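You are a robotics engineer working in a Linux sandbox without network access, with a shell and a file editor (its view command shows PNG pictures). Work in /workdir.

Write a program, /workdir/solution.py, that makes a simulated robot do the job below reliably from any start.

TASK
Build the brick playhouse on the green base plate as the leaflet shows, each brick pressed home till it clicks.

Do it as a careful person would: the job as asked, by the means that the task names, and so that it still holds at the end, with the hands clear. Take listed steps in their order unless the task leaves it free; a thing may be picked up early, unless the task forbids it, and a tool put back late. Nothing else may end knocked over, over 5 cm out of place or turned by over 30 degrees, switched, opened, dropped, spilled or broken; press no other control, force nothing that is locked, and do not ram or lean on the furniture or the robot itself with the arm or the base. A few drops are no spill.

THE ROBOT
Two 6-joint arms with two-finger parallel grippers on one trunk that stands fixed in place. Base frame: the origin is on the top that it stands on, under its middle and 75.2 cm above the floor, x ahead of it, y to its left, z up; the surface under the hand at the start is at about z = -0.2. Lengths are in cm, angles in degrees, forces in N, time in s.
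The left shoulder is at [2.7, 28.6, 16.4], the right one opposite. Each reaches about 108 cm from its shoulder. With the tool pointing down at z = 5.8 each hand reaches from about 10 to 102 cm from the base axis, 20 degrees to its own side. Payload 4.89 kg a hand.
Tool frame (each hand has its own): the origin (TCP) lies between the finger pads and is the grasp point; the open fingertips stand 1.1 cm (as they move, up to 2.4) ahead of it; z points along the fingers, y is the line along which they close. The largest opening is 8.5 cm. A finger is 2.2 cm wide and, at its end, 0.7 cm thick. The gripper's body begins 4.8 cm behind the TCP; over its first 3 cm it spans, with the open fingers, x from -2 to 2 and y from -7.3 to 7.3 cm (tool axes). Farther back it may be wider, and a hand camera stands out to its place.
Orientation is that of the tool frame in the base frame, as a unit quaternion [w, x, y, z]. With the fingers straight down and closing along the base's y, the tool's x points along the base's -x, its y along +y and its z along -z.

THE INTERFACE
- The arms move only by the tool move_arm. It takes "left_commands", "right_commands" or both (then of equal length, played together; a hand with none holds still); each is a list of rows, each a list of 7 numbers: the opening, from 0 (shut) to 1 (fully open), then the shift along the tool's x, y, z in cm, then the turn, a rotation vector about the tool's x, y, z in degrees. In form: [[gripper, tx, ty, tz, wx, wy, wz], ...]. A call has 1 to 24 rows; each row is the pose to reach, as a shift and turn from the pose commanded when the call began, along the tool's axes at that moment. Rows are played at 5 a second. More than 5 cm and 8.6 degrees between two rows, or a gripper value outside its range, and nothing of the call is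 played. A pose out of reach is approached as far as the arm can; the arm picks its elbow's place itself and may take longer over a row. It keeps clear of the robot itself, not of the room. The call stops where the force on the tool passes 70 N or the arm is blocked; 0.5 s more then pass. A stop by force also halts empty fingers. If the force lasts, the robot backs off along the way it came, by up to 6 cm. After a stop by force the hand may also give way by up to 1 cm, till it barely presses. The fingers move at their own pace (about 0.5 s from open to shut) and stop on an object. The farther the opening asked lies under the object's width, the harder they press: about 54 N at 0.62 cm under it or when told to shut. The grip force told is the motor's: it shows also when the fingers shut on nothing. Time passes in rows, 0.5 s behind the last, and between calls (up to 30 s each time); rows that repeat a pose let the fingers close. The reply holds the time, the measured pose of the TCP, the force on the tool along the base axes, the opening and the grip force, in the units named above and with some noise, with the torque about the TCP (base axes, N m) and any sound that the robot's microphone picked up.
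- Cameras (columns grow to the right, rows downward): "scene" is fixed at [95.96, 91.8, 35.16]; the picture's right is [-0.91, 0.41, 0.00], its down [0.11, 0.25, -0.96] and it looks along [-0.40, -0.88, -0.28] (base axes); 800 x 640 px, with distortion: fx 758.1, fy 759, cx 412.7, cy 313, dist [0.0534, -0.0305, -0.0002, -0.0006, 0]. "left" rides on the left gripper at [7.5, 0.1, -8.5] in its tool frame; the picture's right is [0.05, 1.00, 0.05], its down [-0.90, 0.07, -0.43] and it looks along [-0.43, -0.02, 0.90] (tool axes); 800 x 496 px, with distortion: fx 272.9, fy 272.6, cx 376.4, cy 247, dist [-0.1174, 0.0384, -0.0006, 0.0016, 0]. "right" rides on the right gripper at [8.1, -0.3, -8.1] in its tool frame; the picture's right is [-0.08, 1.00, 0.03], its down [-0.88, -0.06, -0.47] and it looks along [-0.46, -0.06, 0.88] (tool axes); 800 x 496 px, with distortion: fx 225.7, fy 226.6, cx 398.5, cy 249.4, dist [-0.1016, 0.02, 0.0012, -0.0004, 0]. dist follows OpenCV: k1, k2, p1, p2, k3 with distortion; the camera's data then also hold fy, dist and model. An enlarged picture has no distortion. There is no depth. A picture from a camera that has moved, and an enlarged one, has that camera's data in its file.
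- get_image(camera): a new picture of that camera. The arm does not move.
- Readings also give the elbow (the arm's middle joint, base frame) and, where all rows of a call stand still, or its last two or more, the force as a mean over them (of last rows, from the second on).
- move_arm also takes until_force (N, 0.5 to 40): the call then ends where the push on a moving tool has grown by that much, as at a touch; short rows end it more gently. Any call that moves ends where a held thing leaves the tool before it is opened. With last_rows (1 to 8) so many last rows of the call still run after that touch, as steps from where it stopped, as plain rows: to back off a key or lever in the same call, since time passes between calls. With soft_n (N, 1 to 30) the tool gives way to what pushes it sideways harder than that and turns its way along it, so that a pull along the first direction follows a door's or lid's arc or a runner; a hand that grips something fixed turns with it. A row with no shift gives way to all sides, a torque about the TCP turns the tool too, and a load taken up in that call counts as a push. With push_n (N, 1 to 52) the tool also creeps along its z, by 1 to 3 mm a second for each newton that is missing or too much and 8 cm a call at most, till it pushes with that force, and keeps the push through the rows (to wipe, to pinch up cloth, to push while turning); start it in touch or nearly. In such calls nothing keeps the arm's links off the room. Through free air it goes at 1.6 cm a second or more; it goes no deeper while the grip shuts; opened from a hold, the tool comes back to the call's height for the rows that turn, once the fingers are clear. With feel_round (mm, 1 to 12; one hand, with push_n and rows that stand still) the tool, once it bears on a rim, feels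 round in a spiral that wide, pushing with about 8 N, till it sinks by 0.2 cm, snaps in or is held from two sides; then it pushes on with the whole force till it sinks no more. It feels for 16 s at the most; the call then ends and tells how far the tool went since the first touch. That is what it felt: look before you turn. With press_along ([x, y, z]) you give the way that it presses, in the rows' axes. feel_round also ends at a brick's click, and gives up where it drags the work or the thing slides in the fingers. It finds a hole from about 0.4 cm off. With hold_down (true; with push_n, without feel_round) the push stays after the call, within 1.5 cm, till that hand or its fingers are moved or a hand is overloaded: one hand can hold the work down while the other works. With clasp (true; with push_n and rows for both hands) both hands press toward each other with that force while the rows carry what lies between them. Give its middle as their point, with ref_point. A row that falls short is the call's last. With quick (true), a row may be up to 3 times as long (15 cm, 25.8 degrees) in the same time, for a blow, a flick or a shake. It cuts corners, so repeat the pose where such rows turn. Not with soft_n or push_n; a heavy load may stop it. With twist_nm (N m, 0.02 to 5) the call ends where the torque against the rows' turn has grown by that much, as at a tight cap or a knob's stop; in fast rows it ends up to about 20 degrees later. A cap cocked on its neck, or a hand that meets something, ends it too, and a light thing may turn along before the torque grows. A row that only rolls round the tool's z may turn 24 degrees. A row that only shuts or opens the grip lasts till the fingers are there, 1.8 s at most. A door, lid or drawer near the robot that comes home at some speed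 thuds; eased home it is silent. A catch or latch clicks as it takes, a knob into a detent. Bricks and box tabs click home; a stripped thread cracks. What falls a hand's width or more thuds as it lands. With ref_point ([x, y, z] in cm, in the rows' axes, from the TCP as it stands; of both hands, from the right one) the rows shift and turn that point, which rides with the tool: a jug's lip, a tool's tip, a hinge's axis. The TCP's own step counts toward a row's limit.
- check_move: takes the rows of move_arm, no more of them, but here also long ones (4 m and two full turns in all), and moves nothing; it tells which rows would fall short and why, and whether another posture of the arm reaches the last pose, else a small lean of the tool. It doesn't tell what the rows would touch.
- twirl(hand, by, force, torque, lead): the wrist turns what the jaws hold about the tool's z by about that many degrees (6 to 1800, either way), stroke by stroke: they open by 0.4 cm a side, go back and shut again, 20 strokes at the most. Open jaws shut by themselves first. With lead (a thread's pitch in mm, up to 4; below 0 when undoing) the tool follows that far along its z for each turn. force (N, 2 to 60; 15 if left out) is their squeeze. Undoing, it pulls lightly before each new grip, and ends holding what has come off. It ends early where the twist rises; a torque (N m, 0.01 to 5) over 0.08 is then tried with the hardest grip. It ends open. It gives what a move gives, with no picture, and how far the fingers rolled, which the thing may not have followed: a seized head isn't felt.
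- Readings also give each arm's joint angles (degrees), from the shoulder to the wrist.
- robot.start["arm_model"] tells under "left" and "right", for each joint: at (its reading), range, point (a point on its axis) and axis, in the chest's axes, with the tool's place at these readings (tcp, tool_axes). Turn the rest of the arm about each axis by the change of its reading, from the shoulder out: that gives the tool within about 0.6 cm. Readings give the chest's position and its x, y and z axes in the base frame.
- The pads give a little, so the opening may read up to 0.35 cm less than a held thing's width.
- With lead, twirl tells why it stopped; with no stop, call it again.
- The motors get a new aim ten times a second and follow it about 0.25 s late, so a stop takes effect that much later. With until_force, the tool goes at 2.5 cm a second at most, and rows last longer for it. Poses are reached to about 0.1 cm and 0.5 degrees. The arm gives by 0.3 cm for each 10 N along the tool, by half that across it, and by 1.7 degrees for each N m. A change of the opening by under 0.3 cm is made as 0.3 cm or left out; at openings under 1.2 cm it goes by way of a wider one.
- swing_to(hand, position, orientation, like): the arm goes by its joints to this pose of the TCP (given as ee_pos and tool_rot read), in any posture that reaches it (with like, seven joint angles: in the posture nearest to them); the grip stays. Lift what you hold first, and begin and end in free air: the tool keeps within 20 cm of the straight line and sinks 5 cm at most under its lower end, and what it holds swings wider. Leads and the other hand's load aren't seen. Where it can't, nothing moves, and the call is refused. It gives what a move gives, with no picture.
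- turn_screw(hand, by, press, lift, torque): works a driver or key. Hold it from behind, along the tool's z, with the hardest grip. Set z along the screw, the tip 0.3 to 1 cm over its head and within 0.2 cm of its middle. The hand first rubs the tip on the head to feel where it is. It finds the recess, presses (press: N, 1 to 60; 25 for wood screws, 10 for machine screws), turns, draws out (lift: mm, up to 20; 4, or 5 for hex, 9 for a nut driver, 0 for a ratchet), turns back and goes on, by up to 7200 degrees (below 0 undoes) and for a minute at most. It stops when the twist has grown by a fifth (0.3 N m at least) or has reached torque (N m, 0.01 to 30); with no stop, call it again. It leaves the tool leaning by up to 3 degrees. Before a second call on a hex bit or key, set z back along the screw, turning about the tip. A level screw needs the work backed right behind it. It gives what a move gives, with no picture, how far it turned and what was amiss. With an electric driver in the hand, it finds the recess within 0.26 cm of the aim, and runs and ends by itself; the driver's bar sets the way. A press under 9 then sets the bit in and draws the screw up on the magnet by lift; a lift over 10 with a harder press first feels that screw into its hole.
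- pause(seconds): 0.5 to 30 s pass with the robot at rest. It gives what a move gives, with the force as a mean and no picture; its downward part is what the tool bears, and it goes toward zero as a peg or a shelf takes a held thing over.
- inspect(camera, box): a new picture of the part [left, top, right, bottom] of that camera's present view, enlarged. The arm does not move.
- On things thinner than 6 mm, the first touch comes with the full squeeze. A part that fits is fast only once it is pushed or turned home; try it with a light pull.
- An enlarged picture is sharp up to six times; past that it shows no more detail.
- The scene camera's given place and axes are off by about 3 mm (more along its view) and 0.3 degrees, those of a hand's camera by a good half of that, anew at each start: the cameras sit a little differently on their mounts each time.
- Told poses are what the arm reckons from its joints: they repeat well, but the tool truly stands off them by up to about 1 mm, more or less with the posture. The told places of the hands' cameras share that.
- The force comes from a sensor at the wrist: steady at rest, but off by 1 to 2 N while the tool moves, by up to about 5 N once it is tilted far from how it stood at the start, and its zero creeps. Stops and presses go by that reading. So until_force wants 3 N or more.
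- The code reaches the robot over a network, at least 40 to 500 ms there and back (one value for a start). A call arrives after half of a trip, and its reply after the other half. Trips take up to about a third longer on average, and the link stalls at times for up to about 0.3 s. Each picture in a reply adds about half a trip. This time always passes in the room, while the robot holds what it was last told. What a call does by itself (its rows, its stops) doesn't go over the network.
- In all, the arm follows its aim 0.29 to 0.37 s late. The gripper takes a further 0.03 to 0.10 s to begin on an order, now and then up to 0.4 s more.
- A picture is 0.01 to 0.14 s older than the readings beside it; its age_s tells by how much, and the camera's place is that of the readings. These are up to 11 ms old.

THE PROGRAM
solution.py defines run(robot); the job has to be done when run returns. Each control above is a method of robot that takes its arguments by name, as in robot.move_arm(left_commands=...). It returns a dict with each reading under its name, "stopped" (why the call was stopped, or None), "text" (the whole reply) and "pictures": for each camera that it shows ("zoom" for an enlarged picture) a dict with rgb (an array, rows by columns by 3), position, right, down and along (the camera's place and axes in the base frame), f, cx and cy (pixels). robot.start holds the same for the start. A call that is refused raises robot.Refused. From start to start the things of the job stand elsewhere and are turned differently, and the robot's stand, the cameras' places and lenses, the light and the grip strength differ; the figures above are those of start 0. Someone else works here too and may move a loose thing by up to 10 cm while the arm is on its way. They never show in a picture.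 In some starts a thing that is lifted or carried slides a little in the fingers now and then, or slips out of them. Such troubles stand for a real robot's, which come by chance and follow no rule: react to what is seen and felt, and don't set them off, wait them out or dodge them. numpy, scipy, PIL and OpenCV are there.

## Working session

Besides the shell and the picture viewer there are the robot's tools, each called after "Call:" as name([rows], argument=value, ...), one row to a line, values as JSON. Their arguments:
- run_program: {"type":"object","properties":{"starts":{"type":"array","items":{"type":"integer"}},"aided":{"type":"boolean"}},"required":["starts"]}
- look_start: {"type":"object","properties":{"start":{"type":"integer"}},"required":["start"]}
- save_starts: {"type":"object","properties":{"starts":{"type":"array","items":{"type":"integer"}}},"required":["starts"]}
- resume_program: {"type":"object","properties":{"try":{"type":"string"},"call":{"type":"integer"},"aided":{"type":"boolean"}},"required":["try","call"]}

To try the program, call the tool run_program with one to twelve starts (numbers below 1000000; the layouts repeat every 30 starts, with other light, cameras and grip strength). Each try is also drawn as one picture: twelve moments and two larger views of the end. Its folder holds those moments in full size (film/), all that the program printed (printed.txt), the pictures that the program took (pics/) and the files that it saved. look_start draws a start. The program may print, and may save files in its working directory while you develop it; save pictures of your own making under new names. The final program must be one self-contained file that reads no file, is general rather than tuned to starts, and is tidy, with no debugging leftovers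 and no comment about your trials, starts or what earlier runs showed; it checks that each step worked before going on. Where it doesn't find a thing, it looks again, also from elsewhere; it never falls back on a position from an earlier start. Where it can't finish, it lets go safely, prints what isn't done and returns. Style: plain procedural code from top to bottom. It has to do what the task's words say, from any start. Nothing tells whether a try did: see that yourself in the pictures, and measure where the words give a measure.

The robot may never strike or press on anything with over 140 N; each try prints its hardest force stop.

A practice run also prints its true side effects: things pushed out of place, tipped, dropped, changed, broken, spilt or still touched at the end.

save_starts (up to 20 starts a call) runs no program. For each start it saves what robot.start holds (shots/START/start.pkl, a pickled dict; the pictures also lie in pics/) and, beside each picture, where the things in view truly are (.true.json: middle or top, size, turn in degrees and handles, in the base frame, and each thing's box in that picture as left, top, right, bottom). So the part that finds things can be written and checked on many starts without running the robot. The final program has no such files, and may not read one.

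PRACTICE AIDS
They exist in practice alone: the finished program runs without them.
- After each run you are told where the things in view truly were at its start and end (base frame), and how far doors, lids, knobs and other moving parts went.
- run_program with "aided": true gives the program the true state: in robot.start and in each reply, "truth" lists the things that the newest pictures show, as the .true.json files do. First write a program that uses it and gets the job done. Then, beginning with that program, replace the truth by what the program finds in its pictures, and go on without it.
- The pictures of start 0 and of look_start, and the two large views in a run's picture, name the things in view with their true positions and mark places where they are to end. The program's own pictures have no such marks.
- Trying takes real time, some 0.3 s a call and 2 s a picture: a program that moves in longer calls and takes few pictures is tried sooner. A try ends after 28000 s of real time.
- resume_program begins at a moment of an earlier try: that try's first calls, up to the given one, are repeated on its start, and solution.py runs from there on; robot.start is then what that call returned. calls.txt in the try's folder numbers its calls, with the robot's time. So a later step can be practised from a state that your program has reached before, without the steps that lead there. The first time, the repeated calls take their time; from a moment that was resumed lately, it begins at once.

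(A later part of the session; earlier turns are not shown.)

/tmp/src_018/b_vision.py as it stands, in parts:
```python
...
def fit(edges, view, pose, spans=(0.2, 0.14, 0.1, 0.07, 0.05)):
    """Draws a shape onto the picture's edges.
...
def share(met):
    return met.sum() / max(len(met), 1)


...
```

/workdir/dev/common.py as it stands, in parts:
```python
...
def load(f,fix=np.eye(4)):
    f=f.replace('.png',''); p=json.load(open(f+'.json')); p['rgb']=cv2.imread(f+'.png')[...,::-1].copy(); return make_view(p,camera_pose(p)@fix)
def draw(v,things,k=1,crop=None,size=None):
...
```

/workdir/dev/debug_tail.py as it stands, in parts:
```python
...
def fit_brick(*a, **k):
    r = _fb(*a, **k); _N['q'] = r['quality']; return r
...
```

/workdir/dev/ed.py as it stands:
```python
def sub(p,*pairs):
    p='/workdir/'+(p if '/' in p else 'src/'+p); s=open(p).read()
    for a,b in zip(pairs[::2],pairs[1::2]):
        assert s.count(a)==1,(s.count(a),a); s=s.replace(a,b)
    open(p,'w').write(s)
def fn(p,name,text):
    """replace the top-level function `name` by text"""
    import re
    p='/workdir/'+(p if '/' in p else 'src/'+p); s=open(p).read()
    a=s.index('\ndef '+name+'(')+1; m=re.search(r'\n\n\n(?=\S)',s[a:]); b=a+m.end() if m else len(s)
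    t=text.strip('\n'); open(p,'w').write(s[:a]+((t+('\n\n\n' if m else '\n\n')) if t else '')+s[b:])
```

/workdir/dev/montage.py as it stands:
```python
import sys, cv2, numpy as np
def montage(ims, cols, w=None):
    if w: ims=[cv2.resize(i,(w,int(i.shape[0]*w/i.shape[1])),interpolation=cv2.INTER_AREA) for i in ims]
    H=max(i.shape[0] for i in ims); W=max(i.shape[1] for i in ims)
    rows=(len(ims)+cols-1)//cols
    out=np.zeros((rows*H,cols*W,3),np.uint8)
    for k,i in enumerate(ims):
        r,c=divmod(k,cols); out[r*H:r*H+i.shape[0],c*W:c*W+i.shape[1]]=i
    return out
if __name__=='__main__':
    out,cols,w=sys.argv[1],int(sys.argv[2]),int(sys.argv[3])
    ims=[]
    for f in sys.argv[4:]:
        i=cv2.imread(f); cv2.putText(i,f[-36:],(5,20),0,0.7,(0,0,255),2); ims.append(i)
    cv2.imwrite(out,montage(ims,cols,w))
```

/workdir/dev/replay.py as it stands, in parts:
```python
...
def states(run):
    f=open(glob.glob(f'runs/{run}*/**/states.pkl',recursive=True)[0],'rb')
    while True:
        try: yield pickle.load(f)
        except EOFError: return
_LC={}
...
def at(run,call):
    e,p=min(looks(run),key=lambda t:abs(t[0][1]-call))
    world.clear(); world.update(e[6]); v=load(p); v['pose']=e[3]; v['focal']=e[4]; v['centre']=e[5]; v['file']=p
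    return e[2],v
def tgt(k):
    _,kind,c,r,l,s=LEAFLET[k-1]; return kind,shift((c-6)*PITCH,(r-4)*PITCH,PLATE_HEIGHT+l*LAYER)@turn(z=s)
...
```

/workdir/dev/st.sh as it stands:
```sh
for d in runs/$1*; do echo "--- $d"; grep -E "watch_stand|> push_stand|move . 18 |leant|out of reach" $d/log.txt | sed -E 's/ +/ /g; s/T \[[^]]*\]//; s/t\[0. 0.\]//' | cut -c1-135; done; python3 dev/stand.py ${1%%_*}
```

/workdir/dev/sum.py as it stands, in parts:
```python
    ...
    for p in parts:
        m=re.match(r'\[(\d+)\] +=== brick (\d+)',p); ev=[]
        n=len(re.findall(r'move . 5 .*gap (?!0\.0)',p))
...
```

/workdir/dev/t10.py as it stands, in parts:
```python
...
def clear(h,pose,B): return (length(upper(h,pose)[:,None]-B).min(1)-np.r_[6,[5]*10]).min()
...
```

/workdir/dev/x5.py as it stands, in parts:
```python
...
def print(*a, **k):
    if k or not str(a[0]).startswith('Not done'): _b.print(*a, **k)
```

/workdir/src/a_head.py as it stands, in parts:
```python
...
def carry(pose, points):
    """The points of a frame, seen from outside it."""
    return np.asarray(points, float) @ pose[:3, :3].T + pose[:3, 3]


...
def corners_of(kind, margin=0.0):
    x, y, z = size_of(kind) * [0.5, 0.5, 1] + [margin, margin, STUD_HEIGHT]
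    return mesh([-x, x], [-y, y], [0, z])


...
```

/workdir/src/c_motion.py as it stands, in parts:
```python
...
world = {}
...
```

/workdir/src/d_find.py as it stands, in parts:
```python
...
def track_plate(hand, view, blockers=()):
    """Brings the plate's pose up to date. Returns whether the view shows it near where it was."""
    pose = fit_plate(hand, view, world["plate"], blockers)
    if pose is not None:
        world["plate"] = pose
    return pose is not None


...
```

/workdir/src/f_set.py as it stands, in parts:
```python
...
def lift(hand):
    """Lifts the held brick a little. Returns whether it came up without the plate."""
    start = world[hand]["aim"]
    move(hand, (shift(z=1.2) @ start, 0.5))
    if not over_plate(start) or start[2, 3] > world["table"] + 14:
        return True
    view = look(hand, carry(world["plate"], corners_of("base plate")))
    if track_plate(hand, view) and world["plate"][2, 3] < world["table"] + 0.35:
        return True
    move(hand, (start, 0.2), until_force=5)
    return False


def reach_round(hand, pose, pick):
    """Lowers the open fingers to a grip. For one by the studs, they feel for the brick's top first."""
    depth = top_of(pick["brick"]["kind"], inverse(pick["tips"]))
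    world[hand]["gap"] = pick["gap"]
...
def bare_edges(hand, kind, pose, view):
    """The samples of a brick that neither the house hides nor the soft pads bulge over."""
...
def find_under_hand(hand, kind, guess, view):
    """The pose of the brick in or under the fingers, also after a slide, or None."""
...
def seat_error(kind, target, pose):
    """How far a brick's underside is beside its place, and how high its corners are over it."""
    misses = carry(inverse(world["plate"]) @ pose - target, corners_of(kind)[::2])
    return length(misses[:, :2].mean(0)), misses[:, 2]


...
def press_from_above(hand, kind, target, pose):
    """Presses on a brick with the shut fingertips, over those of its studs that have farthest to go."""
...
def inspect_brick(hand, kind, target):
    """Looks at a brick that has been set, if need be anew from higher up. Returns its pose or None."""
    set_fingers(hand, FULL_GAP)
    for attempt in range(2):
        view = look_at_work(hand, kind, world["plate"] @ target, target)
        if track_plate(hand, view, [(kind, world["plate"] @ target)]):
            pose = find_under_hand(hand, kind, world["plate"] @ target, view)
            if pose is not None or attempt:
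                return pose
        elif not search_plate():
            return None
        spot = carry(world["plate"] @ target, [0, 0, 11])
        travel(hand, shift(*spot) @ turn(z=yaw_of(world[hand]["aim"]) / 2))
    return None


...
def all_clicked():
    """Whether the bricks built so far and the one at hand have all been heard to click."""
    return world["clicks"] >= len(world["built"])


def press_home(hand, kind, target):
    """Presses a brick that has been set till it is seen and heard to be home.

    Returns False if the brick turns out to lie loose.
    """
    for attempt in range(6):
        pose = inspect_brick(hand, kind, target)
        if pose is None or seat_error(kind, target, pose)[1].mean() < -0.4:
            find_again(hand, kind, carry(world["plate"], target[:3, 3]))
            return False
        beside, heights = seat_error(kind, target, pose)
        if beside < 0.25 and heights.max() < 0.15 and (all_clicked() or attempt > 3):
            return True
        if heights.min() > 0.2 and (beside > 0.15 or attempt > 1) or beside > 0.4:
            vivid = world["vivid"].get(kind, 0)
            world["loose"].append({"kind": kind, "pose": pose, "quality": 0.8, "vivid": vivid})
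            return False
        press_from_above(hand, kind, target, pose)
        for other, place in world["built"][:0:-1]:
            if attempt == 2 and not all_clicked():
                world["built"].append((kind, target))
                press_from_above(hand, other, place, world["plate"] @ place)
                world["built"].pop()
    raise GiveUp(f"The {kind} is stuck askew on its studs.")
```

View /workdir/dev/m1.png

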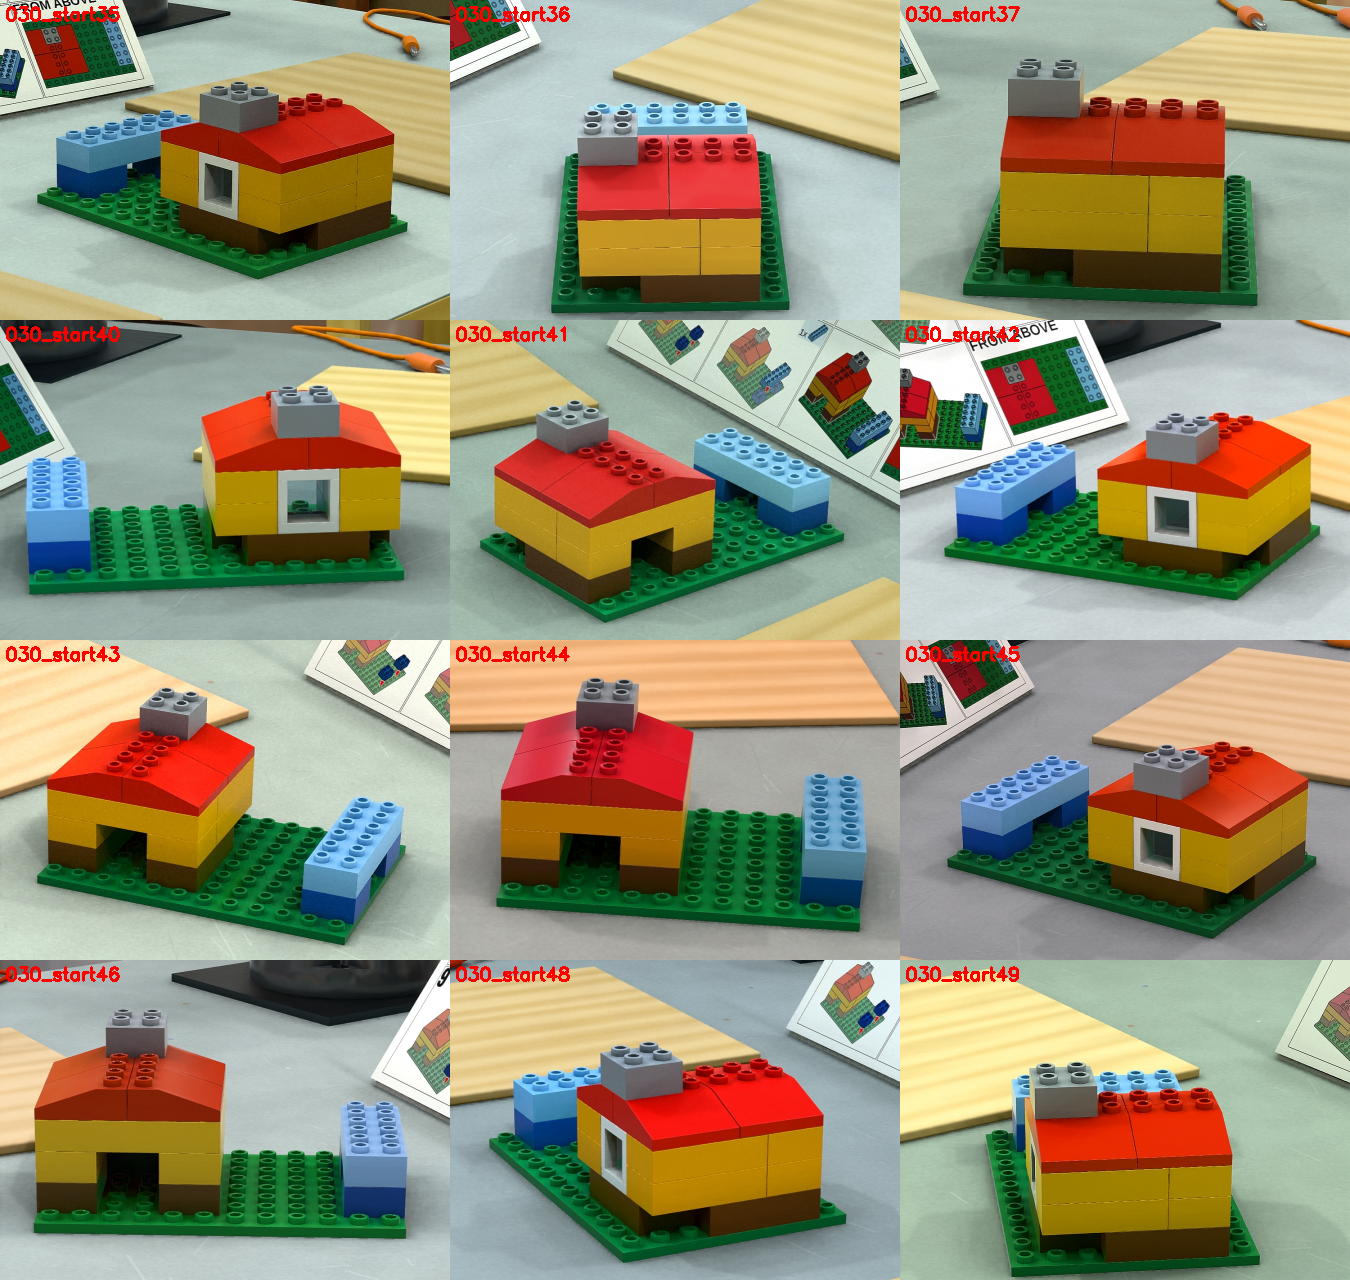

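```bash
cd /workdir && cat dev/seg.sh; W=170 bash dev/seg.sh 030_start40 505 536; echo ------; W=170 bash dev/seg.sh 030_start48 533 556
```

```text
#!/bin/bash
# seg.sh RUN FROM TO [drop]: log lines of those calls
awk -F'[][]' -v a=$2 -v b=$3 '$2>=a && $2<=b' /workdir/runs/$1/log.txt | grep -v -E "lift = True|track_plate = True|inspect_brick|> add_brick|press_from_above = |  seen |${4:-zzzz}" | sed -E 's/ +/ /g; s/ T \[[^]]*\]//; s/choose_pick = //; s/stopped in row/row/; s/; the commanded pose.*//' | cut -c1-${W:-170}
[507] find_under_hand = q0.98 gap3.16[ 0.01 -0.02 -3.35]y-0.5t[-0.5 -0.1]
[507] seat_error = (0.126, [10.89 10.88 10.9 10.89]) 
[508] move l 5 [37.78 -0.03 5.72]y-146.2t[0.2 0.2] F [-1.0, 0.0, -0.3] gap 3.16
[509] find_under_hand = q0.98 gap3.16[-0. 0.01 -3.37]y-0.5t[-0.5 -0.2]
[509] seat_error = (0.053, [1.97 1.96 1.98 1.97]) 
[510] move l 5 [37.82 -0.11 4.11]y-146.2t[0.1 0.2] F [-0.4, -0.1, 0.4] gap 3.16 row 13 
[511] find_under_hand = q0.98 gap3.16[-0.01 0.02 -3.36]y-0.3t[-0.1 -0.2]
[511] seat_error = (0.055, [0.38 0.37 0.38 0.38]) 
[511] seat_error = (0.055, [0.38 0.37 0.39 0.38]) 
[512] move l [37.82 -0.1 4.12]y-146.2t[0.3 0.2] F [-1.1, -1.4, 7.4] gap 3.16
[513] move l [37.81 -0.11 4.12]y-146.2t[0.3 0.2] F [-2.1, -0.2, 14.9] gap 3.16
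[514] move l [37.83 -0.11 4.11]y-146.3t[0.3 0. ] F [-3.4, 1.5, 22.6] gap 3.16
[515] press = False 
[515] seat_error = (0.097, [0.46 0.47 0.47 0.48]) 
[516] move l 5 [37.73 -0.12 3.96]y-146.3t[0.3 0.2] F [-1.3, 0.9, 4.5] gap 3.16
[517] find_under_hand = q0.98 gap3.16[-0. -0. -3.33]y-0.4t[-0.5 -0.1]
[517] seat_error = (0.075, [0.26 0.24 0.27 0.25]) 
[517] seat_error = (0.033, [0.38 0.37 0.39 0.38]) 
[518] move l [37.72 -0.12 3.71]y-146.3t[0.2 0.2] F [-1.6, 0.8, 5.5] gap 3.16
[519] move l [37.72 -0.11 3.71]y-146.3t[0.4 0. ] F [-1.6, -0.3, 12.3] gap 3.16 heard: click
[520] move l [37.73 -0.12 3.7 ]y-146.3t[0.3 0. ] F [-2.4, 0.7, 20.1] gap 3.16
[521] press = True 
[522] move l [37.71 -0.13 3.71]y-146.3t[0.2 0.3] F [-0.4, -0.2, -0.3] gap 3.8 heard: pop
[525] find_under_hand = q1.00 gap8.48[-0.03 0.02 -7.82]y-0.1t[-0.2 0.1]
[525] seat_error = (0.046, [-0.03 -0.03 -0.04 -0.04]) 
[525] > press_from_above (left, blue 2x2, [ 8. -3.2 0.64]y0.0t[0. 0.], [37.77 -0.1 0.36]y-146.4t[0. 0.4])
[527] move l 5 [37.92 -0.06 5.17]y-146.8t[-0. 0.4] F [0.0, 0.1, 0.8] gap 0.0 heard: click row 15 
[528] move l [37.93 -0.06 5.16]y-146.8t[-0. 0.4] F [-1.1, 1.7, 7.7] gap 0.0
[529] move l [37.92 -0.04 5.15]y-146.8t[0.3 0.5] F [0.8, 1.4, 14.7] gap 0.0
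[530] move l [37.92 -0.04 5.14]y-146.8t[0.3 0.5] F [-0.8, 3.3, 22.4] gap 0.0
[531] move l [37.91 -0.04 5.14]y-146.8t[0.5 0.5] F [-1.2, 2.1, 29.2] gap 0.0
[532] move l [37.91 -0.03 5.13]y-146.8t[0.7 0.4] F [-1.9, 1.2, 35.9] gap 0.0
[533] move l [37.91 -0.03 5.13]y-146.8t[0.7 0.4] F [-3.0, 2.1, 40.9] gap 0.0
[534] press = True 
------
[533] find_under_hand = q0.95 gap3.16[-0.43 -0. -3.34]y0.5t[-0.1 -0.8]
[533] seat_error = (0.128, [11.03 11.02 11.07 11.06]) 
[534] move r 5 [53.26 -1.48 5.21]y-94.2t[-0. 0.6] F [0.0, 0.0, 1.5] gap 3.16
[535] find_under_hand = q0.96 gap3.16[-0.43 -0.01 -3.35]y0.3t[-0.5 -0.7]
[535] seat_error = (0.074, [2.01 1.99 2.01 1.99]) 
[536] move r 5 [53.32 -1.51 3.5 ]y-93.7t[-0. 0.6] F [-0.4, -0.5, 3.6] gap 3.16
[537] find_under_hand = q0.96 gap3.16[-0.41 -0.01 -3.35]y0.4t[-0.3 -0.7]
[537] seat_error = (0.067, [0.28 0.27 0.29 0.28]) 
[537] seat_error = (0.015, [0.38 0.37 0.39 0.38]) 
[538] move r [53.34 -1.51 3.46]y-93.6t[-0. 0.8] F [-2.1, -0.9, 9.7] gap 3.16
[539] move r [53.32 -1.51 3.27]y-93.7t[0.4 0.9] F [0.9, -0.1, 10.3] gap 3.16
[540] move r [53.31 -1.49 3.2 ]y-93.7t[0.3 0.7] F [0.8, -0.4, 15.5] gap 3.16
[541] move r [53.31 -1.5 3.2 ]y-93.7t[0.3 0.8] F [0.6, 1.3, 21.4] gap 3.16 heard: click, pop
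[542] move r [53.32 -1.49 3.19]y-93.6t[0.3 0.7] F [-2.6, 0.7, 30.3] gap 3.16 heard: click
[543] press = True 
[547] find_under_hand = q0.97 gap8.5[-0.46 0.01 -7.89]y0.2t[-0.5 -0.5]
[547] seat_error = (0.043, [-0.03 -0.04 -0.04 -0.05]) 
[547] add_brick = True 
[547] === brick 19 t 1015.3 real 1244
[547] pick(right light blue 2x6 [ 45.54 -29.69 0.04]y143.7t[-0.1 -0.3] q1.00 v148 tips[-0. 0. 0.92]y0.0t[0. 0.] w3.2 gap4.2 c-0.1) 
[550] pick(right light blue 2x6 [ 45.56 -29.74 0.06]y143.7t[ 0.1 -0.1] q1.00 v148 tips[-0. 0. 0.92]y0.0t[0. 0.] w3.2 gap4.2 c-0.1) 
[554] move r 4 [ 45.65 -29.74 3.3 ]y-36.5t[-0.1 -0.1] F [-0.4, 0.0, 1.7] gap 4.21
[554] reach_round = True 
```

```bash
cd /workdir && python3 - <<'E'
import pickle,numpy as np
for s in (49,36):
    S=pickle.load(open(f'runs/030_start{s}/states.pkl','rb'))
    print(type(S), len(S))
    it = S.items() if isinstance(S,dict) else enumerate(S)
    for k,v in it:
        w = v if isinstance(v,dict) else [x for x in v if isinstance(x,dict)][0]
        w = w.get('world',w)
        print(k, np.round(w['plate'][:2,3],1) if w.get('plate') is not None else None, end='; ')
    print()
E
```

```text
<class 'tuple'> 7Traceback (most recent call last):
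  File "<stdin>", line 7, in <module>
IndexError: list index out of range
```

```bash
cd /workdir && grep -n -E "plate|calibrate" runs/030_start49/log.txt | grep -v "track_plate = True" | cut -c1-150 | head -20; echo; grep -n -E "plate|calibrate" runs/030_start36/log.txt | grep -v "track_plate = True" | cut -c1-150 | head -20; echo; cat dev/build.py | head -80
```

```text
2:[6]  find_plate = True   
4:[16]  calibrate = True [49.23  6.52 -0.84]y-122.5t[0. 0.] [ 0.05 -0.02 -0.24]y0.1t[ 0.1 -0.2] 
6:[27]  calibrate = True [53.09  1.28 -0.85]y-123.0t[0. 0.] [-0.1   0.05 -0.07]y0.0t[-0.1  0.1] 

2:[6]  find_plate = True   
4:[15]  calibrate = False [46.09  2.48 -0.27]y124.6t[-0.1  0.2] [0. 0. 0.]y0.0t[0. 0.] 
5:[19]  find_plate = True   
7:[29]  calibrate = True [54.16  4.5  -0.03]y-57.5t[0. 0.] [-0.07 -0.11 -0.33]y-0.3t[0.2 0.2] 
9:[40]  calibrate = True [54.17  4.48 -0.04]y-57.8t[0. 0.] [0.06 0.01 0.19]y0.1t[-0.1  0.2] 

"""build.py [final] [stop=N] [resume=RUN:BRICK] [extra=file]: concatenates src/*.py into solution.py"""
import sys,glob,pickle
o=dict(a.split('=') if '=' in a else (a,1) for a in sys.argv[1:])
s=''.join(open(f).read() for f in sorted(glob.glob('src/*.py')))
def states(run):
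    f=open(glob.glob(f'runs/{run}*/**/states.pkl',recursive=True)[0],'rb')
    while True:
        try: yield pickle.load(f)
        except EOFError: return
if 'final' not in o:
    res=None
    if 'resume' in o:
        run,k=o['resume'].split(':'); e=[e for e in states(run) if e[0]=='brick' and len(e[2]['built'])==int(k)][0]; res=pickle.dumps(e[1:]); print('resume at call',e[1])
    s+=open('dev/debug_tail.py').read()+f"_STOP={o.get('stop',99)}\n_RESUME={res!r}\n"
    if 'extra' in o: s+=open(o['extra']).read()
compile(s,'solution.py','exec'); open('solution.py','w').write(s)
```

```bash
cd /workdir && W=150 bash dev/seg.sh 030_start36 495 562 "find_under_hand"
```

```text
[496] seat_error = (0.296, [3.34 3.35 3.32 3.33]) 
[497] move r 5 [58.74 3.02 11.18]y32.0t[-0. 0.3] F [0.8, 0.5, 2.2] gap 0.94
[498] seat_error = (0.023, [0.32 0.35 0.35 0.37]) 
[498] seat_error = (0.006, [0.35 0.38 0.38 0.41]) 
[502] seat_error = (0.049, [0.32 0.25 0.32 0.25]) 
[502] > press_from_above (right, roof slope, [-2.4 -2.4 6.4]y90.0t[0. 0.], [57.29 3.72 6.64]y-148.5t[-0.7 0.2])
[504] move r 5 [56.86 4.62 10.55]y31.2t[-0.1 -0.1] F [0.7, 0.9, 0.3] gap 0.0 row 14 
[505] move r [56.87 4.62 10.54]y31.2t[-0.1 -0.1] F [-0.6, 0.1, 6.2] gap 0.0
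[506] move r [56.85 4.64 10.51]y31.7t[-0.1 -0.4] F [-0.8, 0.7, 11.5] gap 0.0
[507] move r [56.85 4.63 10.5 ]y31.7t[-0.1 -0.4] F [-2.5, 1.7, 15.8] gap 0.0
[508] move r [56.86 4.65 10.46]y31.7t[-0.3 -0.6] F [-0.8, 0.6, 21.3] gap 0.0
[509] move r [56.8 4.65 10.31]y31.7t[-0.1 -1.1] F [0.3, 5.3, 24.2] gap 0.0
[510] move r [56.79 4.65 10.31]y31.8t[-0.2 -1. ] F [0.0, 3.7, 29.4] gap 0.0
[511] move r [56.83 4.63 10.15]y31.7t[-0.4 -0.9] F [-1.0, 3.4, 33.3] gap 0.0 heard: click
[512] press = True 
[515] seat_error = (0.201, [0.08 0.25 0.18 0.35]) 
[515] > press_from_above (right, roof slope, [-2.4 -2.4 6.4]y90.0t[0. 0.], [57.11 3.57 6.59]y-148.6t[ 2.1 -1. ])
[517] move r 5 [57. 4.37 10.32]y31.7t[-0.2 -0.3] F [0.8, 1.2, 0.1] gap 0.0 row 15 
[518] move r [57. 4.38 10.3 ]y31.7t[-0.3 -0.3] F [-0.4, 0.2, 5.6] gap 0.0
[519] move r [56.99 4.37 10.3 ]y31.7t[-0.3 -0.5] F [0.0, 0.7, 11.6] gap 0.0
[520] move r [56.99 4.36 10.29]y31.7t[-0.2 -0.7] F [0.9, 3.6, 17.4] gap 0.0
[521] move r [56.98 4.37 10.28]y31.7t[-0.4 -0.9] F [0.2, 1.0, 23.6] gap 0.0
[522] move r [56.98 4.36 10.27]y31.7t[-0.4 -1. ] F [0.7, 4.1, 29.4] gap 0.0
[523] move r [56.97 4.36 10.27]y31.7t[-0.5 -1. ] F [0.4, 1.2, 35.8] gap 0.0
[524] move r [56.98 4.35 10.28]y31.7t[-0.6 -1. ] F [-0.8, 0.5, 39.9] gap 0.0
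[525] move r [56.97 4.35 10.27]y31.7t[-0.6 -1.2] F [0.3, 1.2, 45.4] gap 0.0
[526] move r [56.97 4.35 10.26]y31.7t[-0.7 -1.2] F [-1.2, 0.4, 51.8] gap 0.0
[527] move r [56.97 4.35 10.26]y31.7t[-0.7 -1.5] F [-0.6, 1.0, 57.3] gap 0.0
[528] press = True 
[531] seat_error = (0.208, [0.1 0.26 0.19 0.35]) 
[531] > press_from_above (right, roof slope, [-2.4 -2.4 6.4]y90.0t[0. 0.], [57.1 3.5 6.61]y-148.7t[ 2. -1.])
[533] move r 5 [57.03 4.4 10.26]y31.3t[-0.2 -0.4] F [1.1, 1.0, 0.3] gap 0.0 row 15 
[534] move r [57.01 4.33 10.29]y31.3t[-0.1 -0.1] F [0.4, 0.5, 6.2] gap 0.0
[535] move r [57.01 4.35 10.28]y31.3t[-0.1 -0.1] F [-1.4, 0.0, 12.2] gap 0.0
[536] move r [57. 4.35 10.27]y31.3t[-0.3 -0.3] F [-0.7, -0.2, 18.2] gap 0.0
[537] move r [57. 4.36 10.26]y31.3t[-0.3 -0.4] F [-2.2, -0.5, 24.5] gap 0.0
[538] move r [56.99 4.37 10.25]y31.3t[-0.3 -0.5] F [-0.9, 0.5, 28.1] gap 0.0
[539] move r [56.99 4.37 10.24]y31.3t[-0.4 -0.6] F [-2.4, -0.9, 34.4] gap 0.0
[540] move r [56.99 4.38 10.21]y31.3t[-0.4 -0.6] F [-3.8, -1.3, 40.7] gap 0.0
[541] move r [56.98 4.38 10.2 ]y31.3t[-0.5 -0.8] F [-2.1, -0.4, 46.6] gap 0.0
[542] move r [56.98 4.37 10.19]y31.3t[-0.5 -1. ] F [-0.8, 0.7, 52.1] gap 0.0
[543] move r [56.98 4.37 10.18]y31.3t[-0.7 -1.1] F [-2.3, -0.1, 58.6] gap 0.0
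[544] press = True 
[547] seat_error = (0.200, [0.08 0.25 0.18 0.34]) 
[547] > press_from_above (right, roof slope, [-2.4 -2.4 6.4]y90.0t[0. 0.], [57.16 3.32 6.56]y-148.7t[ 2.1 -1. ])
[549] move r 5 [57.04 4.12 10.32]y31.3t[-0. -0.1] F [0.7, 0.7, 0.4] gap 0.0 row 15 
[550] move r [57.02 4.12 10.31]y31.3t[-0.2 -0.3] F [1.6, 1.3, 5.5] gap 0.0
[551] move r [57.02 4.12 10.3 ]y31.3t[-0.1 -0.4] F [-0.7, 2.6, 11.9] gap 0.0
[552] move r [57.02 4.12 10.29]y31.3t[-0.3 -0.4] F [-1.4, -0.6, 18.2] gap 0.0
[553] move r [57.02 4.11 10.29]y31.3t[-0.2 -0.7] F [-1.0, 2.4, 24.0] gap 0.0
[554] move r [57.01 4.12 10.28]y31.3t[-0.4 -0.9] F [1.2, 1.4, 29.9] gap 0.0
[555] move r [57. 4.12 10.27]y31.3t[-0.4 -0.9] F [0.5, 0.8, 33.9] gap 0.0
[556] move r [57. 4.12 10.27]y31.3t[-0.5 -0.9] F [-1.2, -0.1, 40.3] gap 0.0
[557] move r [57.02 4.09 10.25]y31.3t[-0.4 -1.1] F [-1.1, 2.9, 45.7] gap 0.0
[558] move r [57.01 4.09 10.24]y31.3t[-0.6 -1.2] F [-1.6, 0.1, 51.9] gap 0.0
[559] move r [57.01 4.09 10.23]y31.3t[-0.6 -1.3] F [-1.2, 0.7, 57.6] gap 0.0
[560] press = True 
```

```bash
cd /workdir && W=170 bash dev/seg.sh 030_start36 560 564; grep -E "^\[(502|515|531|547|563)\]" runs/030_start36/log.txt | cut -c1-190; cat dev/replay.py; sed -n 1,40p dev/common.py
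```

```text
[560] press = True 
[563] find_under_hand = q1.00 gap8.53[-0.21 -0.71 -8.39]y-179.9t[-0.5 -0.8]
[563] seat_error = (0.028, [-0.03 -0.04 -0.04 -0.05]) 
[563] add_brick = True 
[563] === brick 16 t 995.4 real 1243
[563] pick(right grey 2x2 [ 63.12 -23.99 0.65]y31.4t[-0.2 -0.1] q0.96 v20 tips[-0. 0. 0.92]y180.0t[0. 0.] w3.2 gap4.2 c-0.6) 
[502]    track_plate = True [53.98  4.48 -0.06]y121.4t[-0.1  0.1]  
[502]    find_under_hand =    q0.97 gap8.53[-0.73  1.34 -8.83]y179.4t[-0.8  0.4]
[502]   inspect_brick = [57.29  3.72  6.64]y-148.5t[-0.7  0.2]   
[502]   seat_error = (0.049, [0.32 0.25 0.32 0.25])   
[502]   > press_from_above (right, roof slope, [-2.4 -2.4  6.4]y90.0t[0. 0.], [57.29  3.72  6.64]y-148.5t[-0.7  0.2])
[515]    track_plate = True [53.99  4.5  -0.04]y121.4t[-0.2  0.1]  
[515]    find_under_hand =    q0.95 gap8.53[-0.43 -1.04 -8.06]y179.7t[ 1.9 -1.8]
[515]   inspect_brick = [57.11  3.57  6.59]y-148.6t[ 2.1 -1. ]   
[515]   seat_error = (0.201, [0.08 0.25 0.18 0.35])   
[515]   > press_from_above (right, roof slope, [-2.4 -2.4  6.4]y90.0t[0. 0.], [57.11  3.57  6.59]y-148.6t[ 2.1 -1. ])
[531]    track_plate = True [53.98  4.43 -0.03]y121.4t[-0.1  0.1]  
[531]    find_under_hand =    q0.94 gap8.53[-0.45 -0.72 -8.13]y179.7t[ 1.6 -2.3]
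[531]   inspect_brick = [57.1   3.5   6.61]y-148.7t[ 2. -1.]   
[531]   seat_error = (0.208, [0.1  0.26 0.19 0.35])   
[531]   > press_from_above (right, roof slope, [-2.4 -2.4  6.4]y90.0t[0. 0.], [57.1   3.5   6.61]y-148.7t[ 2. -1.])
[547]    track_plate = True [54.03  4.26 -0.06]y121.3t[-0.1  0.1]  
[547]    find_under_hand =    q0.95 gap8.53[-0.51 -0.81 -8.13]y180.0t[ 1.6 -2.1]
[547]   inspect_brick = [57.16  3.32  6.56]y-148.7t[ 2.1 -1. ]   
[547]   seat_error = (0.200, [0.08 0.25 0.18 0.34])   
[547]   > press_from_above (right, roof slope, [-2.4 -2.4  6.4]y90.0t[0. 0.], [57.16  3.32  6.56]y-148.7t[ 2.1 -1. ])
[563]    track_plate = True [54.06  4.13 -0.04]y121.3t[-0.2  0.1]  
[563]    find_under_hand =    q1.00 gap8.53[-0.21 -0.71 -8.39]y-179.9t[-0.5 -0.8]
[563]   inspect_brick = [57.36  3.34  6.33]y-148.7t[0.  0.3]   
[563]   seat_error = (0.028, [-0.03 -0.04 -0.04 -0.05])   
[563]  add_brick = True   
[563]  === brick 16 t 995.4 real 1243
[563]  > add_brick (grey 2x2, [-4.8   3.2   8.32]y0.0t[0. 0.])
[563]   choose_pick = pick(right grey 2x2 [ 63.12 -23.99   0.65]y31.4t[-0.2 -0.1] q0.96 v20 tips[-0.    0.    0.92]y180.0t[0. 0.] w3.2 gap4.2 c-0.6)   
exec(open('dev/common.py').read())
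def states(run):
    f=open(glob.glob(f'runs/{run}*/**/states.pkl',recursive=True)[0],'rb')
    while True:
        try: yield pickle.load(f)
        except EOFError: return
_LC={}
def looks(run):
    d=glob.glob(f'runs/{run}*')[0]
    pics=sorted(glob.glob(d+'/pics/*zoom.png'),key=lambda s:int(os.path.basename(s).split('_')[0]))
    if run in _LC: return _LC[run]
    out=[]
    for e in [e for e in states(run) if e[0]=='look']:
        while pics:
            p=pics.pop(0); j=json.load(open(p[:-3]+'json'))
            if abs(j['f']-e[4][0])<1e-6 and abs(j['cx']-e[5][0])<1e-6: out.append((e,p)); break
    _LC[run]=out; return out
def at(run,call):
    e,p=min(looks(run),key=lambda t:abs(t[0][1]-call))
    world.clear(); world.update(e[6]); v=load(p); v['pose']=e[3]; v['focal']=e[4]; v['centre']=e[5]; v['file']=p
    return e[2],v
def tgt(k):
    _,kind,c,r,l,s=LEAFLET[k-1]; return kind,shift((c-6)*PITCH,(r-4)*PITCH,PLATE_HEIGHT+l*LAYER)@turn(z=s)
np.set_printoptions(legacy='1.25')
import sys,json,glob,time,pickle,os; sys.path.insert(0,'dev')
for f in sorted(glob.glob('src/*.py')): exec(compile(open(f).read(),f,'exec'))
from montage import montage
np.set_printoptions(suppress=True,precision=2,linewidth=200)
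def load(f,fix=np.eye(4)):
    f=f.replace('.png',''); p=json.load(open(f+'.json')); p['rgb']=cv2.imread(f+'.png')[...,::-1].copy(); return make_view(p,camera_pose(p)@fix)
def draw(v,things,k=1,crop=None,size=None):
    im=v['rgb'][...,::-1]; o=np.zeros(2)
    if crop is not None:
        u=project(v,crop); c=(u.min(0)+u.max(0))/2; r=np.ptp(u,axis=0).max()/2; o=c-r; k=size/(2*r)
        im=cv2.warpAffine(im,np.array([[k,0,-o[0]*k],[0,k,-o[1]*k]]),(size,size),flags=cv2.INTER_CUBIC)
    else: im=cv2.warpAffine(im,np.array([[k,0,0],[0,k,0.]]),(int(im.shape[1]*k),int(im.shape[0]*k)),flags=cv2.INTER_CUBIC)
    for b in things:
        for u in (project(v,visible_edges(edges_of(b['kind']),v,b['pose'])[0])-o)*k: cv2.circle(im,tuple((u*16).round().astype(int)),12,(255,0,255) if b['kind']!='roof slope' else (255,255,0),-1,cv2.LINE_AA,4)
    return im
def truth(s):
    T={}
    for c in ['scene','left','right']:
        for t in json.load(open(f'shots/{s%30}/pics/000_{c}.true.json'))['things']: T[(t['name'],tuple(t['centre']))]=t
    return list(T.values())
```

```bash
cd /workdir && cat > dev/t29.py <<'E'
exec(open('dev/replay.py').read())
ims=[]
for call in (515,547,563):
    hand,v=at('030_start36',call); kind,target=tgt(15)
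    track_plate(hand,v,[(kind,world['plate']@target)])
    g=world['plate']@target
    pose=find_under_hand(hand,kind,g,v)
    b0=fit_brick(kind,v,[pose],1,bare_edges(hand,kind,pose,v))
    b=fit_brick(kind,v,[g],1,bare_edges(hand,kind,g,v)); b=fit_brick(kind,v,[b['pose']],1,bare_edges(hand,kind,b['pose'],v))
    print(call,b0['quality'],seat_error(kind,target,pose),b['quality'],seat_error(kind,target,b['pose']))
    for p in (pose,b['pose']): ims.append(draw(v,[{'kind':kind,'pose':p}],crop=carry(g,corners_of(kind,1)),size=420))
cv2.imwrite('dev/m1.png',montage([ims[i] for i in (0,2,4,1,3,5)],3))
E
python3 dev/t29.py
```

```text
515 0.9556962025316456 (0.20138038792745702, array([0.08, 0.25, 0.18, 0.35])) 0.9493670886075949 (0.2013803879274626, array([0.08, 0.25, 0.18, 0.35]))
547 0.9493670886075949 (0.19965472564437817, array([0.08, 0.25, 0.18, 0.34])) 0.9493670886075949 (0.19965472564437045, array([0.08, 0.25, 0.18, 0.34]))
563 1.0 (0.028215342402075422, array([-0.03, -0.04, -0.04, -0.05])) 0.9367088607594937 (0.21128034431773246, array([0.1 , 0.27, 0.2 , 0.37]))
```

View /workdir/dev/m1.png

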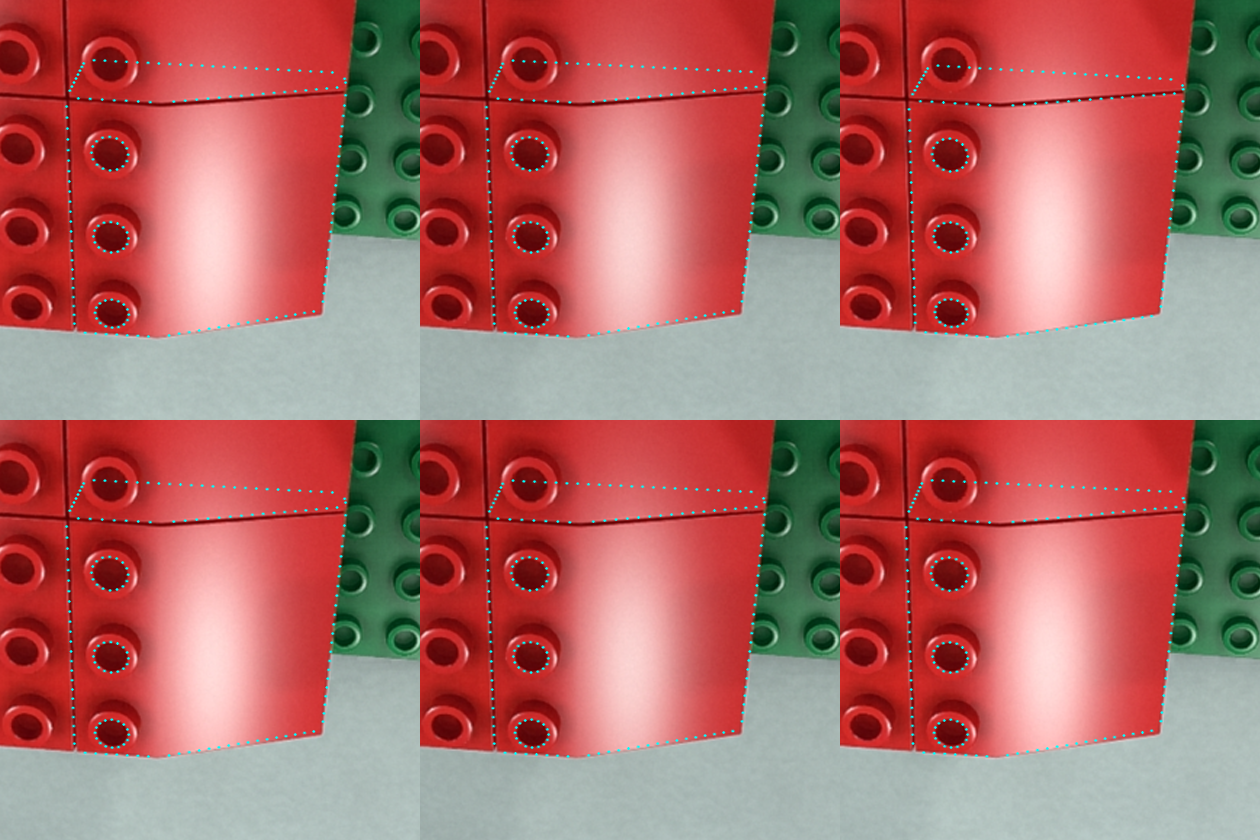

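```bash
cd /workdir && cat > dev/t30.py <<'E'
exec(open('dev/replay.py').read())
import re
rows=[]
for d in sorted(glob.glob('runs/030_*')+glob.glob('runs/027_*'))[int(sys.argv[1])::2]:
    run=d[5:]; L=open(d+'/log.txt').read().splitlines(); k=0
    for l in L:
        m=re.search(r'=== brick (\d+)',l)
        if m: k=int(m.group(1))
        if 'inspect_brick = ' in l and 'None' not in l:
            call=int(l[1:l.index(']')]); hand,v=at(run,call); kind,target=tgt(k)
            if not track_plate(hand,v,[(kind,world['plate']@target)]): continue
            g=world['plate']@target
            pose=find_under_hand(hand,kind,g,v)
            if pose is None: continue
            def q(p,spans):
                p,a,b=fit(bare_edges(hand,kind,p,v),v,p,spans); return p,(share(a)+share(b))/2
            p0,q0=q(pose,(0.05,)); p1,q1=q(g,(0.1,0.07,0.05)); p2,q2=q(g,(0.07,0.05))
            e=[seat_error(kind,target,p) for p in (pose,p1,p2)]
            rows.append((run,k,call,all_clicked(),q0,q1,q2,[(x[0],x[1].min(),x[1].max()) for x in e]))
    _LC.clear()
pickle.dump(rows,open(f'/tmp/rows{sys.argv[1]}.pkl','wb'))
E
(python3 dev/t30.py 0 & python3 dev/t30.py 1; wait); python3 - <<'E'
import pickle,numpy as np
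np.set_printoptions(precision=2,suppress=True,linewidth=200)
R=pickle.load(open('/tmp/rows0.pkl','rb'))+pickle.load(open('/tmp/rows1.pkl','rb'))
C=[r for r in R if r[3]]; N=[r for r in R if not r[3]]
print(len(C),len(N))
for name,S in (('clicked',C),('not',N)):
    E=np.array([r[7] for r in S])
    for j in range(3): print(name,j,'beside',np.percentile(E[:,j,0],[0,50,95,99,100]),'max h',np.percentile(E[:,j,2],[0,5,50,95,99,100]))
for r in C:
    if max(x[2] for x in r[7])>0.1 or max(x[0] for x in r[7])>0.18: print(r[:3],np.array(r[4:7]),np.array(r[7]).ravel())
print()
for r in N:
    if min(x[2] for x in r[7])<0.2: print(r[:3],np.array(r[4:7]),np.array(r[7]).ravel())
E
```

```text
364 53
clicked 0 beside [0.   0.04 0.06 0.09 0.21] max h [-0.12 -0.06 -0.02  0.02  0.05  0.35]
clicked 1 beside [0.   0.04 0.06 0.08 0.09] max h [-0.12 -0.07 -0.03  0.02  0.03  0.05]
clicked 2 beside [0.   0.03 0.06 0.08 0.09] max h [-0.12 -0.07 -0.03  0.02  0.03  0.05]
not 0 beside [0.   0.03 0.05 0.06 0.06] max h [-0.03  0.26  0.33  0.41  0.49  0.57]
not 1 beside [0.02 0.15 0.25 0.27 0.28] max h [-0.03  0.24  0.36  0.5   0.56  0.56]
not 2 beside [0.01 0.14 0.2  0.22 0.22] max h [-0.03  0.09  0.3   0.43  0.47  0.5 ]
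('030_start36', 15, 515) [0.96 1.   1.  ] [ 0.2   0.08  0.35  0.04 -0.06 -0.04  0.03 -0.06 -0.04]
('030_start36', 15, 531) [0.95 1.   1.  ] [ 0.21  0.1   0.35  0.03 -0.05 -0.03  0.03 -0.05 -0.03]
('030_start36', 15, 547) [0.95 1.   1.  ] [ 0.2   0.08  0.34  0.03 -0.05 -0.02  0.03 -0.05 -0.02]

('027_start33', 17, 548) [1.   1.   0.72] [0.04 0.26 0.39 0.03 0.27 0.4  0.06 0.11 0.19]
('030_start48', 14, 413) [1.   0.48 0.46] [0.03 0.25 0.35 0.06 0.08 0.3  0.03 0.04 0.15]
('030_start48', 15, 451) [0.98 0.83 0.64] [0.03 0.24 0.57 0.09 0.29 0.5  0.05 0.11 0.2 ]
('027_start47', 3, 155) [0.89 0.55 0.42] [ 0.03 -0.05  0.41  0.21 -0.34  0.36  0.07  0.    0.03]
('027_start47', 9, 336) [0.99 0.34 0.34] [0.04 0.29 0.31 0.03 0.09 0.25 0.04 0.11 0.2 ]
('030_start40', 17, 525) [1. 1. 1.] [ 0.05 -0.04 -0.03  0.05 -0.04 -0.03  0.05 -0.04 -0.03]
('030_start44', 15, 435) [1.   0.93 0.61] [ 0.04  0.27  0.3   0.07  0.27  0.42  0.03 -0.01  0.11]
('030_start49', 14, 449) [1.   0.46 0.3 ] [ 0.01  0.3   0.36  0.2   0.31  0.41  0.02 -0.02  0.06]
```

```bash
cd /workdir && python3 - <<'E'
exec(open('dev/ed.py').read())
sub('src/f_set.py','''            pose = find_under_hand(hand, kind, world["plate"] @ target, view)
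            if pose is not None or attempt:''','''            seat = world["plate"] @ target
            pose, on_rims, on_lines = fit(bare_edges(hand, kind, seat, view), view, seat, (0.07, 0.05, 0.05))
            if min(share(on_rims), share(on_lines)) < 0.9:
                pose = find_under_hand(hand, kind, seat, view)
            if pose is not None or attempt:''',
'''        if beside < 0.25 and heights.max() < 0.15 and (all_clicked() or attempt > 3):
            return True
        if heights''','''        if heights''',
'''            return False
        press_from_above(hand, kind, target, pose)
''','''            return False
        signs = [beside < 0.25 and heights.max() < 0.15, all_clicked()]
        if all(signs) or any(signs) and attempt > 3:
            return True
        press_from_above(hand, kind, target, pose)
''')
E
sed -i 's/p2,q2=q(g,(0.07,0.05))/p2,q2=q(g,(0.07,0.05,0.05))/; s/return p,(share(a)+share(b))\/2/return p,min(share(a),share(b))/' dev/t30.py; (python3 dev/t30.py 0 & python3 dev/t30.py 1; wait); python3 - <<'E'
import pickle,numpy as np
np.set_printoptions(precision=2,suppress=True,linewidth=200)
R=pickle.load(open('/tmp/rows0.pkl','rb'))+pickle.load(open('/tmp/rows1.pkl','rb'))
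C=[r for r in R if r[3]]; N=[r for r in R if not r[3]]
print(np.mean([r[6]>=0.9 for r in C]), np.max([r[7][2][2] for r in C if r[6]>=0.9]))
for r in N:
    if r[6]>0.7: print(r[:3],np.array(r[4:7]),np.array(r[7])[[0,2]].ravel())
E
```

```text
0.8791208791208791 0.04016116267207205
('027_start33', 17, 536) [1. 1. 1.] [0.06 0.31 0.42 0.06 0.31 0.42]
('027_start47', 1, 80) [1.   0.98 0.75] [0.04 0.22 0.26 0.01 0.23 0.28]
('027_start47', 6, 249) [0.99 1.   0.98] [0.04 0.13 0.26 0.04 0.13 0.26]
('027_start47', 11, 409) [0.97 0.95 0.87] [0.02 0.25 0.32 0.02 0.28 0.31]
('027_start47', 12, 447) [0.98 0.98 0.98] [0.02 0.24 0.26 0.02 0.24 0.26]
('027_start47', 19, 659) [0.98 0.98 0.98] [0.03 0.11 0.26 0.03 0.11 0.26]
('030_start40', 17, 525) [1. 1. 1.] [ 0.05 -0.04 -0.03  0.05 -0.04 -0.03]
```

```bash
cd /workdir && for s in 49 40 46; do echo "== $s"; grep -E "hunt|track_down|survey|missing" runs/030_start$s/log.txt | sed -E 's/ +/ /g' | cut -c1-140 | uniq -c | awk 'NR<=4 || /survey/ || !/hunt = \[\]/' | head -16; done
```

```text
== 49
      1 [63] > track_down (view, yellow 2x4)
      1 [63] track_down = None 
      1 [63] > track_down (view, yellow 2x4)
      1 [63] track_down = None 
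      1 [63] > track_down (view, yellow 2x4)
      1 [63] track_down = None 
      1 [63] > track_down (view, yellow 2x4)
      1 [63] track_down = None 
      1 [63] > track_down (view, yellow 2x4)
      1 [63] track_down = None 
      1 [63] > track_down (view, yellow 2x4)
      1 [63] track_down = None 
      1 [63] > track_down (view, yellow 2x4)
      1 [63] track_down = None 
      1 [63] > track_down (view, yellow 2x4)
      1 [63] track_down = None 
== 40
      1 [75] > track_down (view, brown 2x4)
      1 [75] track_down = None 
      1 [75] > track_down (view, brown 2x4)
      1 [75] track_down = None 
      1 [75] > track_down (view, brown 2x4)
      1 [75] track_down = None 
      1 [75] > track_down (view, brown 2x4)
      1 [80] track_down = None 
      1 [80] > track_down (view, brown 2x4)
      1 [80] track_down = None 
      1 [80] > track_down (view, brown 2x4)
      1 [80] track_down = None 
      1 [80] > track_down (view, brown 2x4)
      1 [80] track_down = None 
      1 [80] > track_down (view, brown 2x4)
      1 [80] track_down = None 
== 46
      1 [72] > track_down (view, yellow 2x4)
      1 [76] track_down = None 
      1 [76] > track_down (view, yellow 2x4)
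      1 [76] track_down = None 
      1 [76] > track_down (view, yellow 2x4)
      1 [78] track_down = None 
      1 [78] survey = None 
      1 [78] missing set()
```

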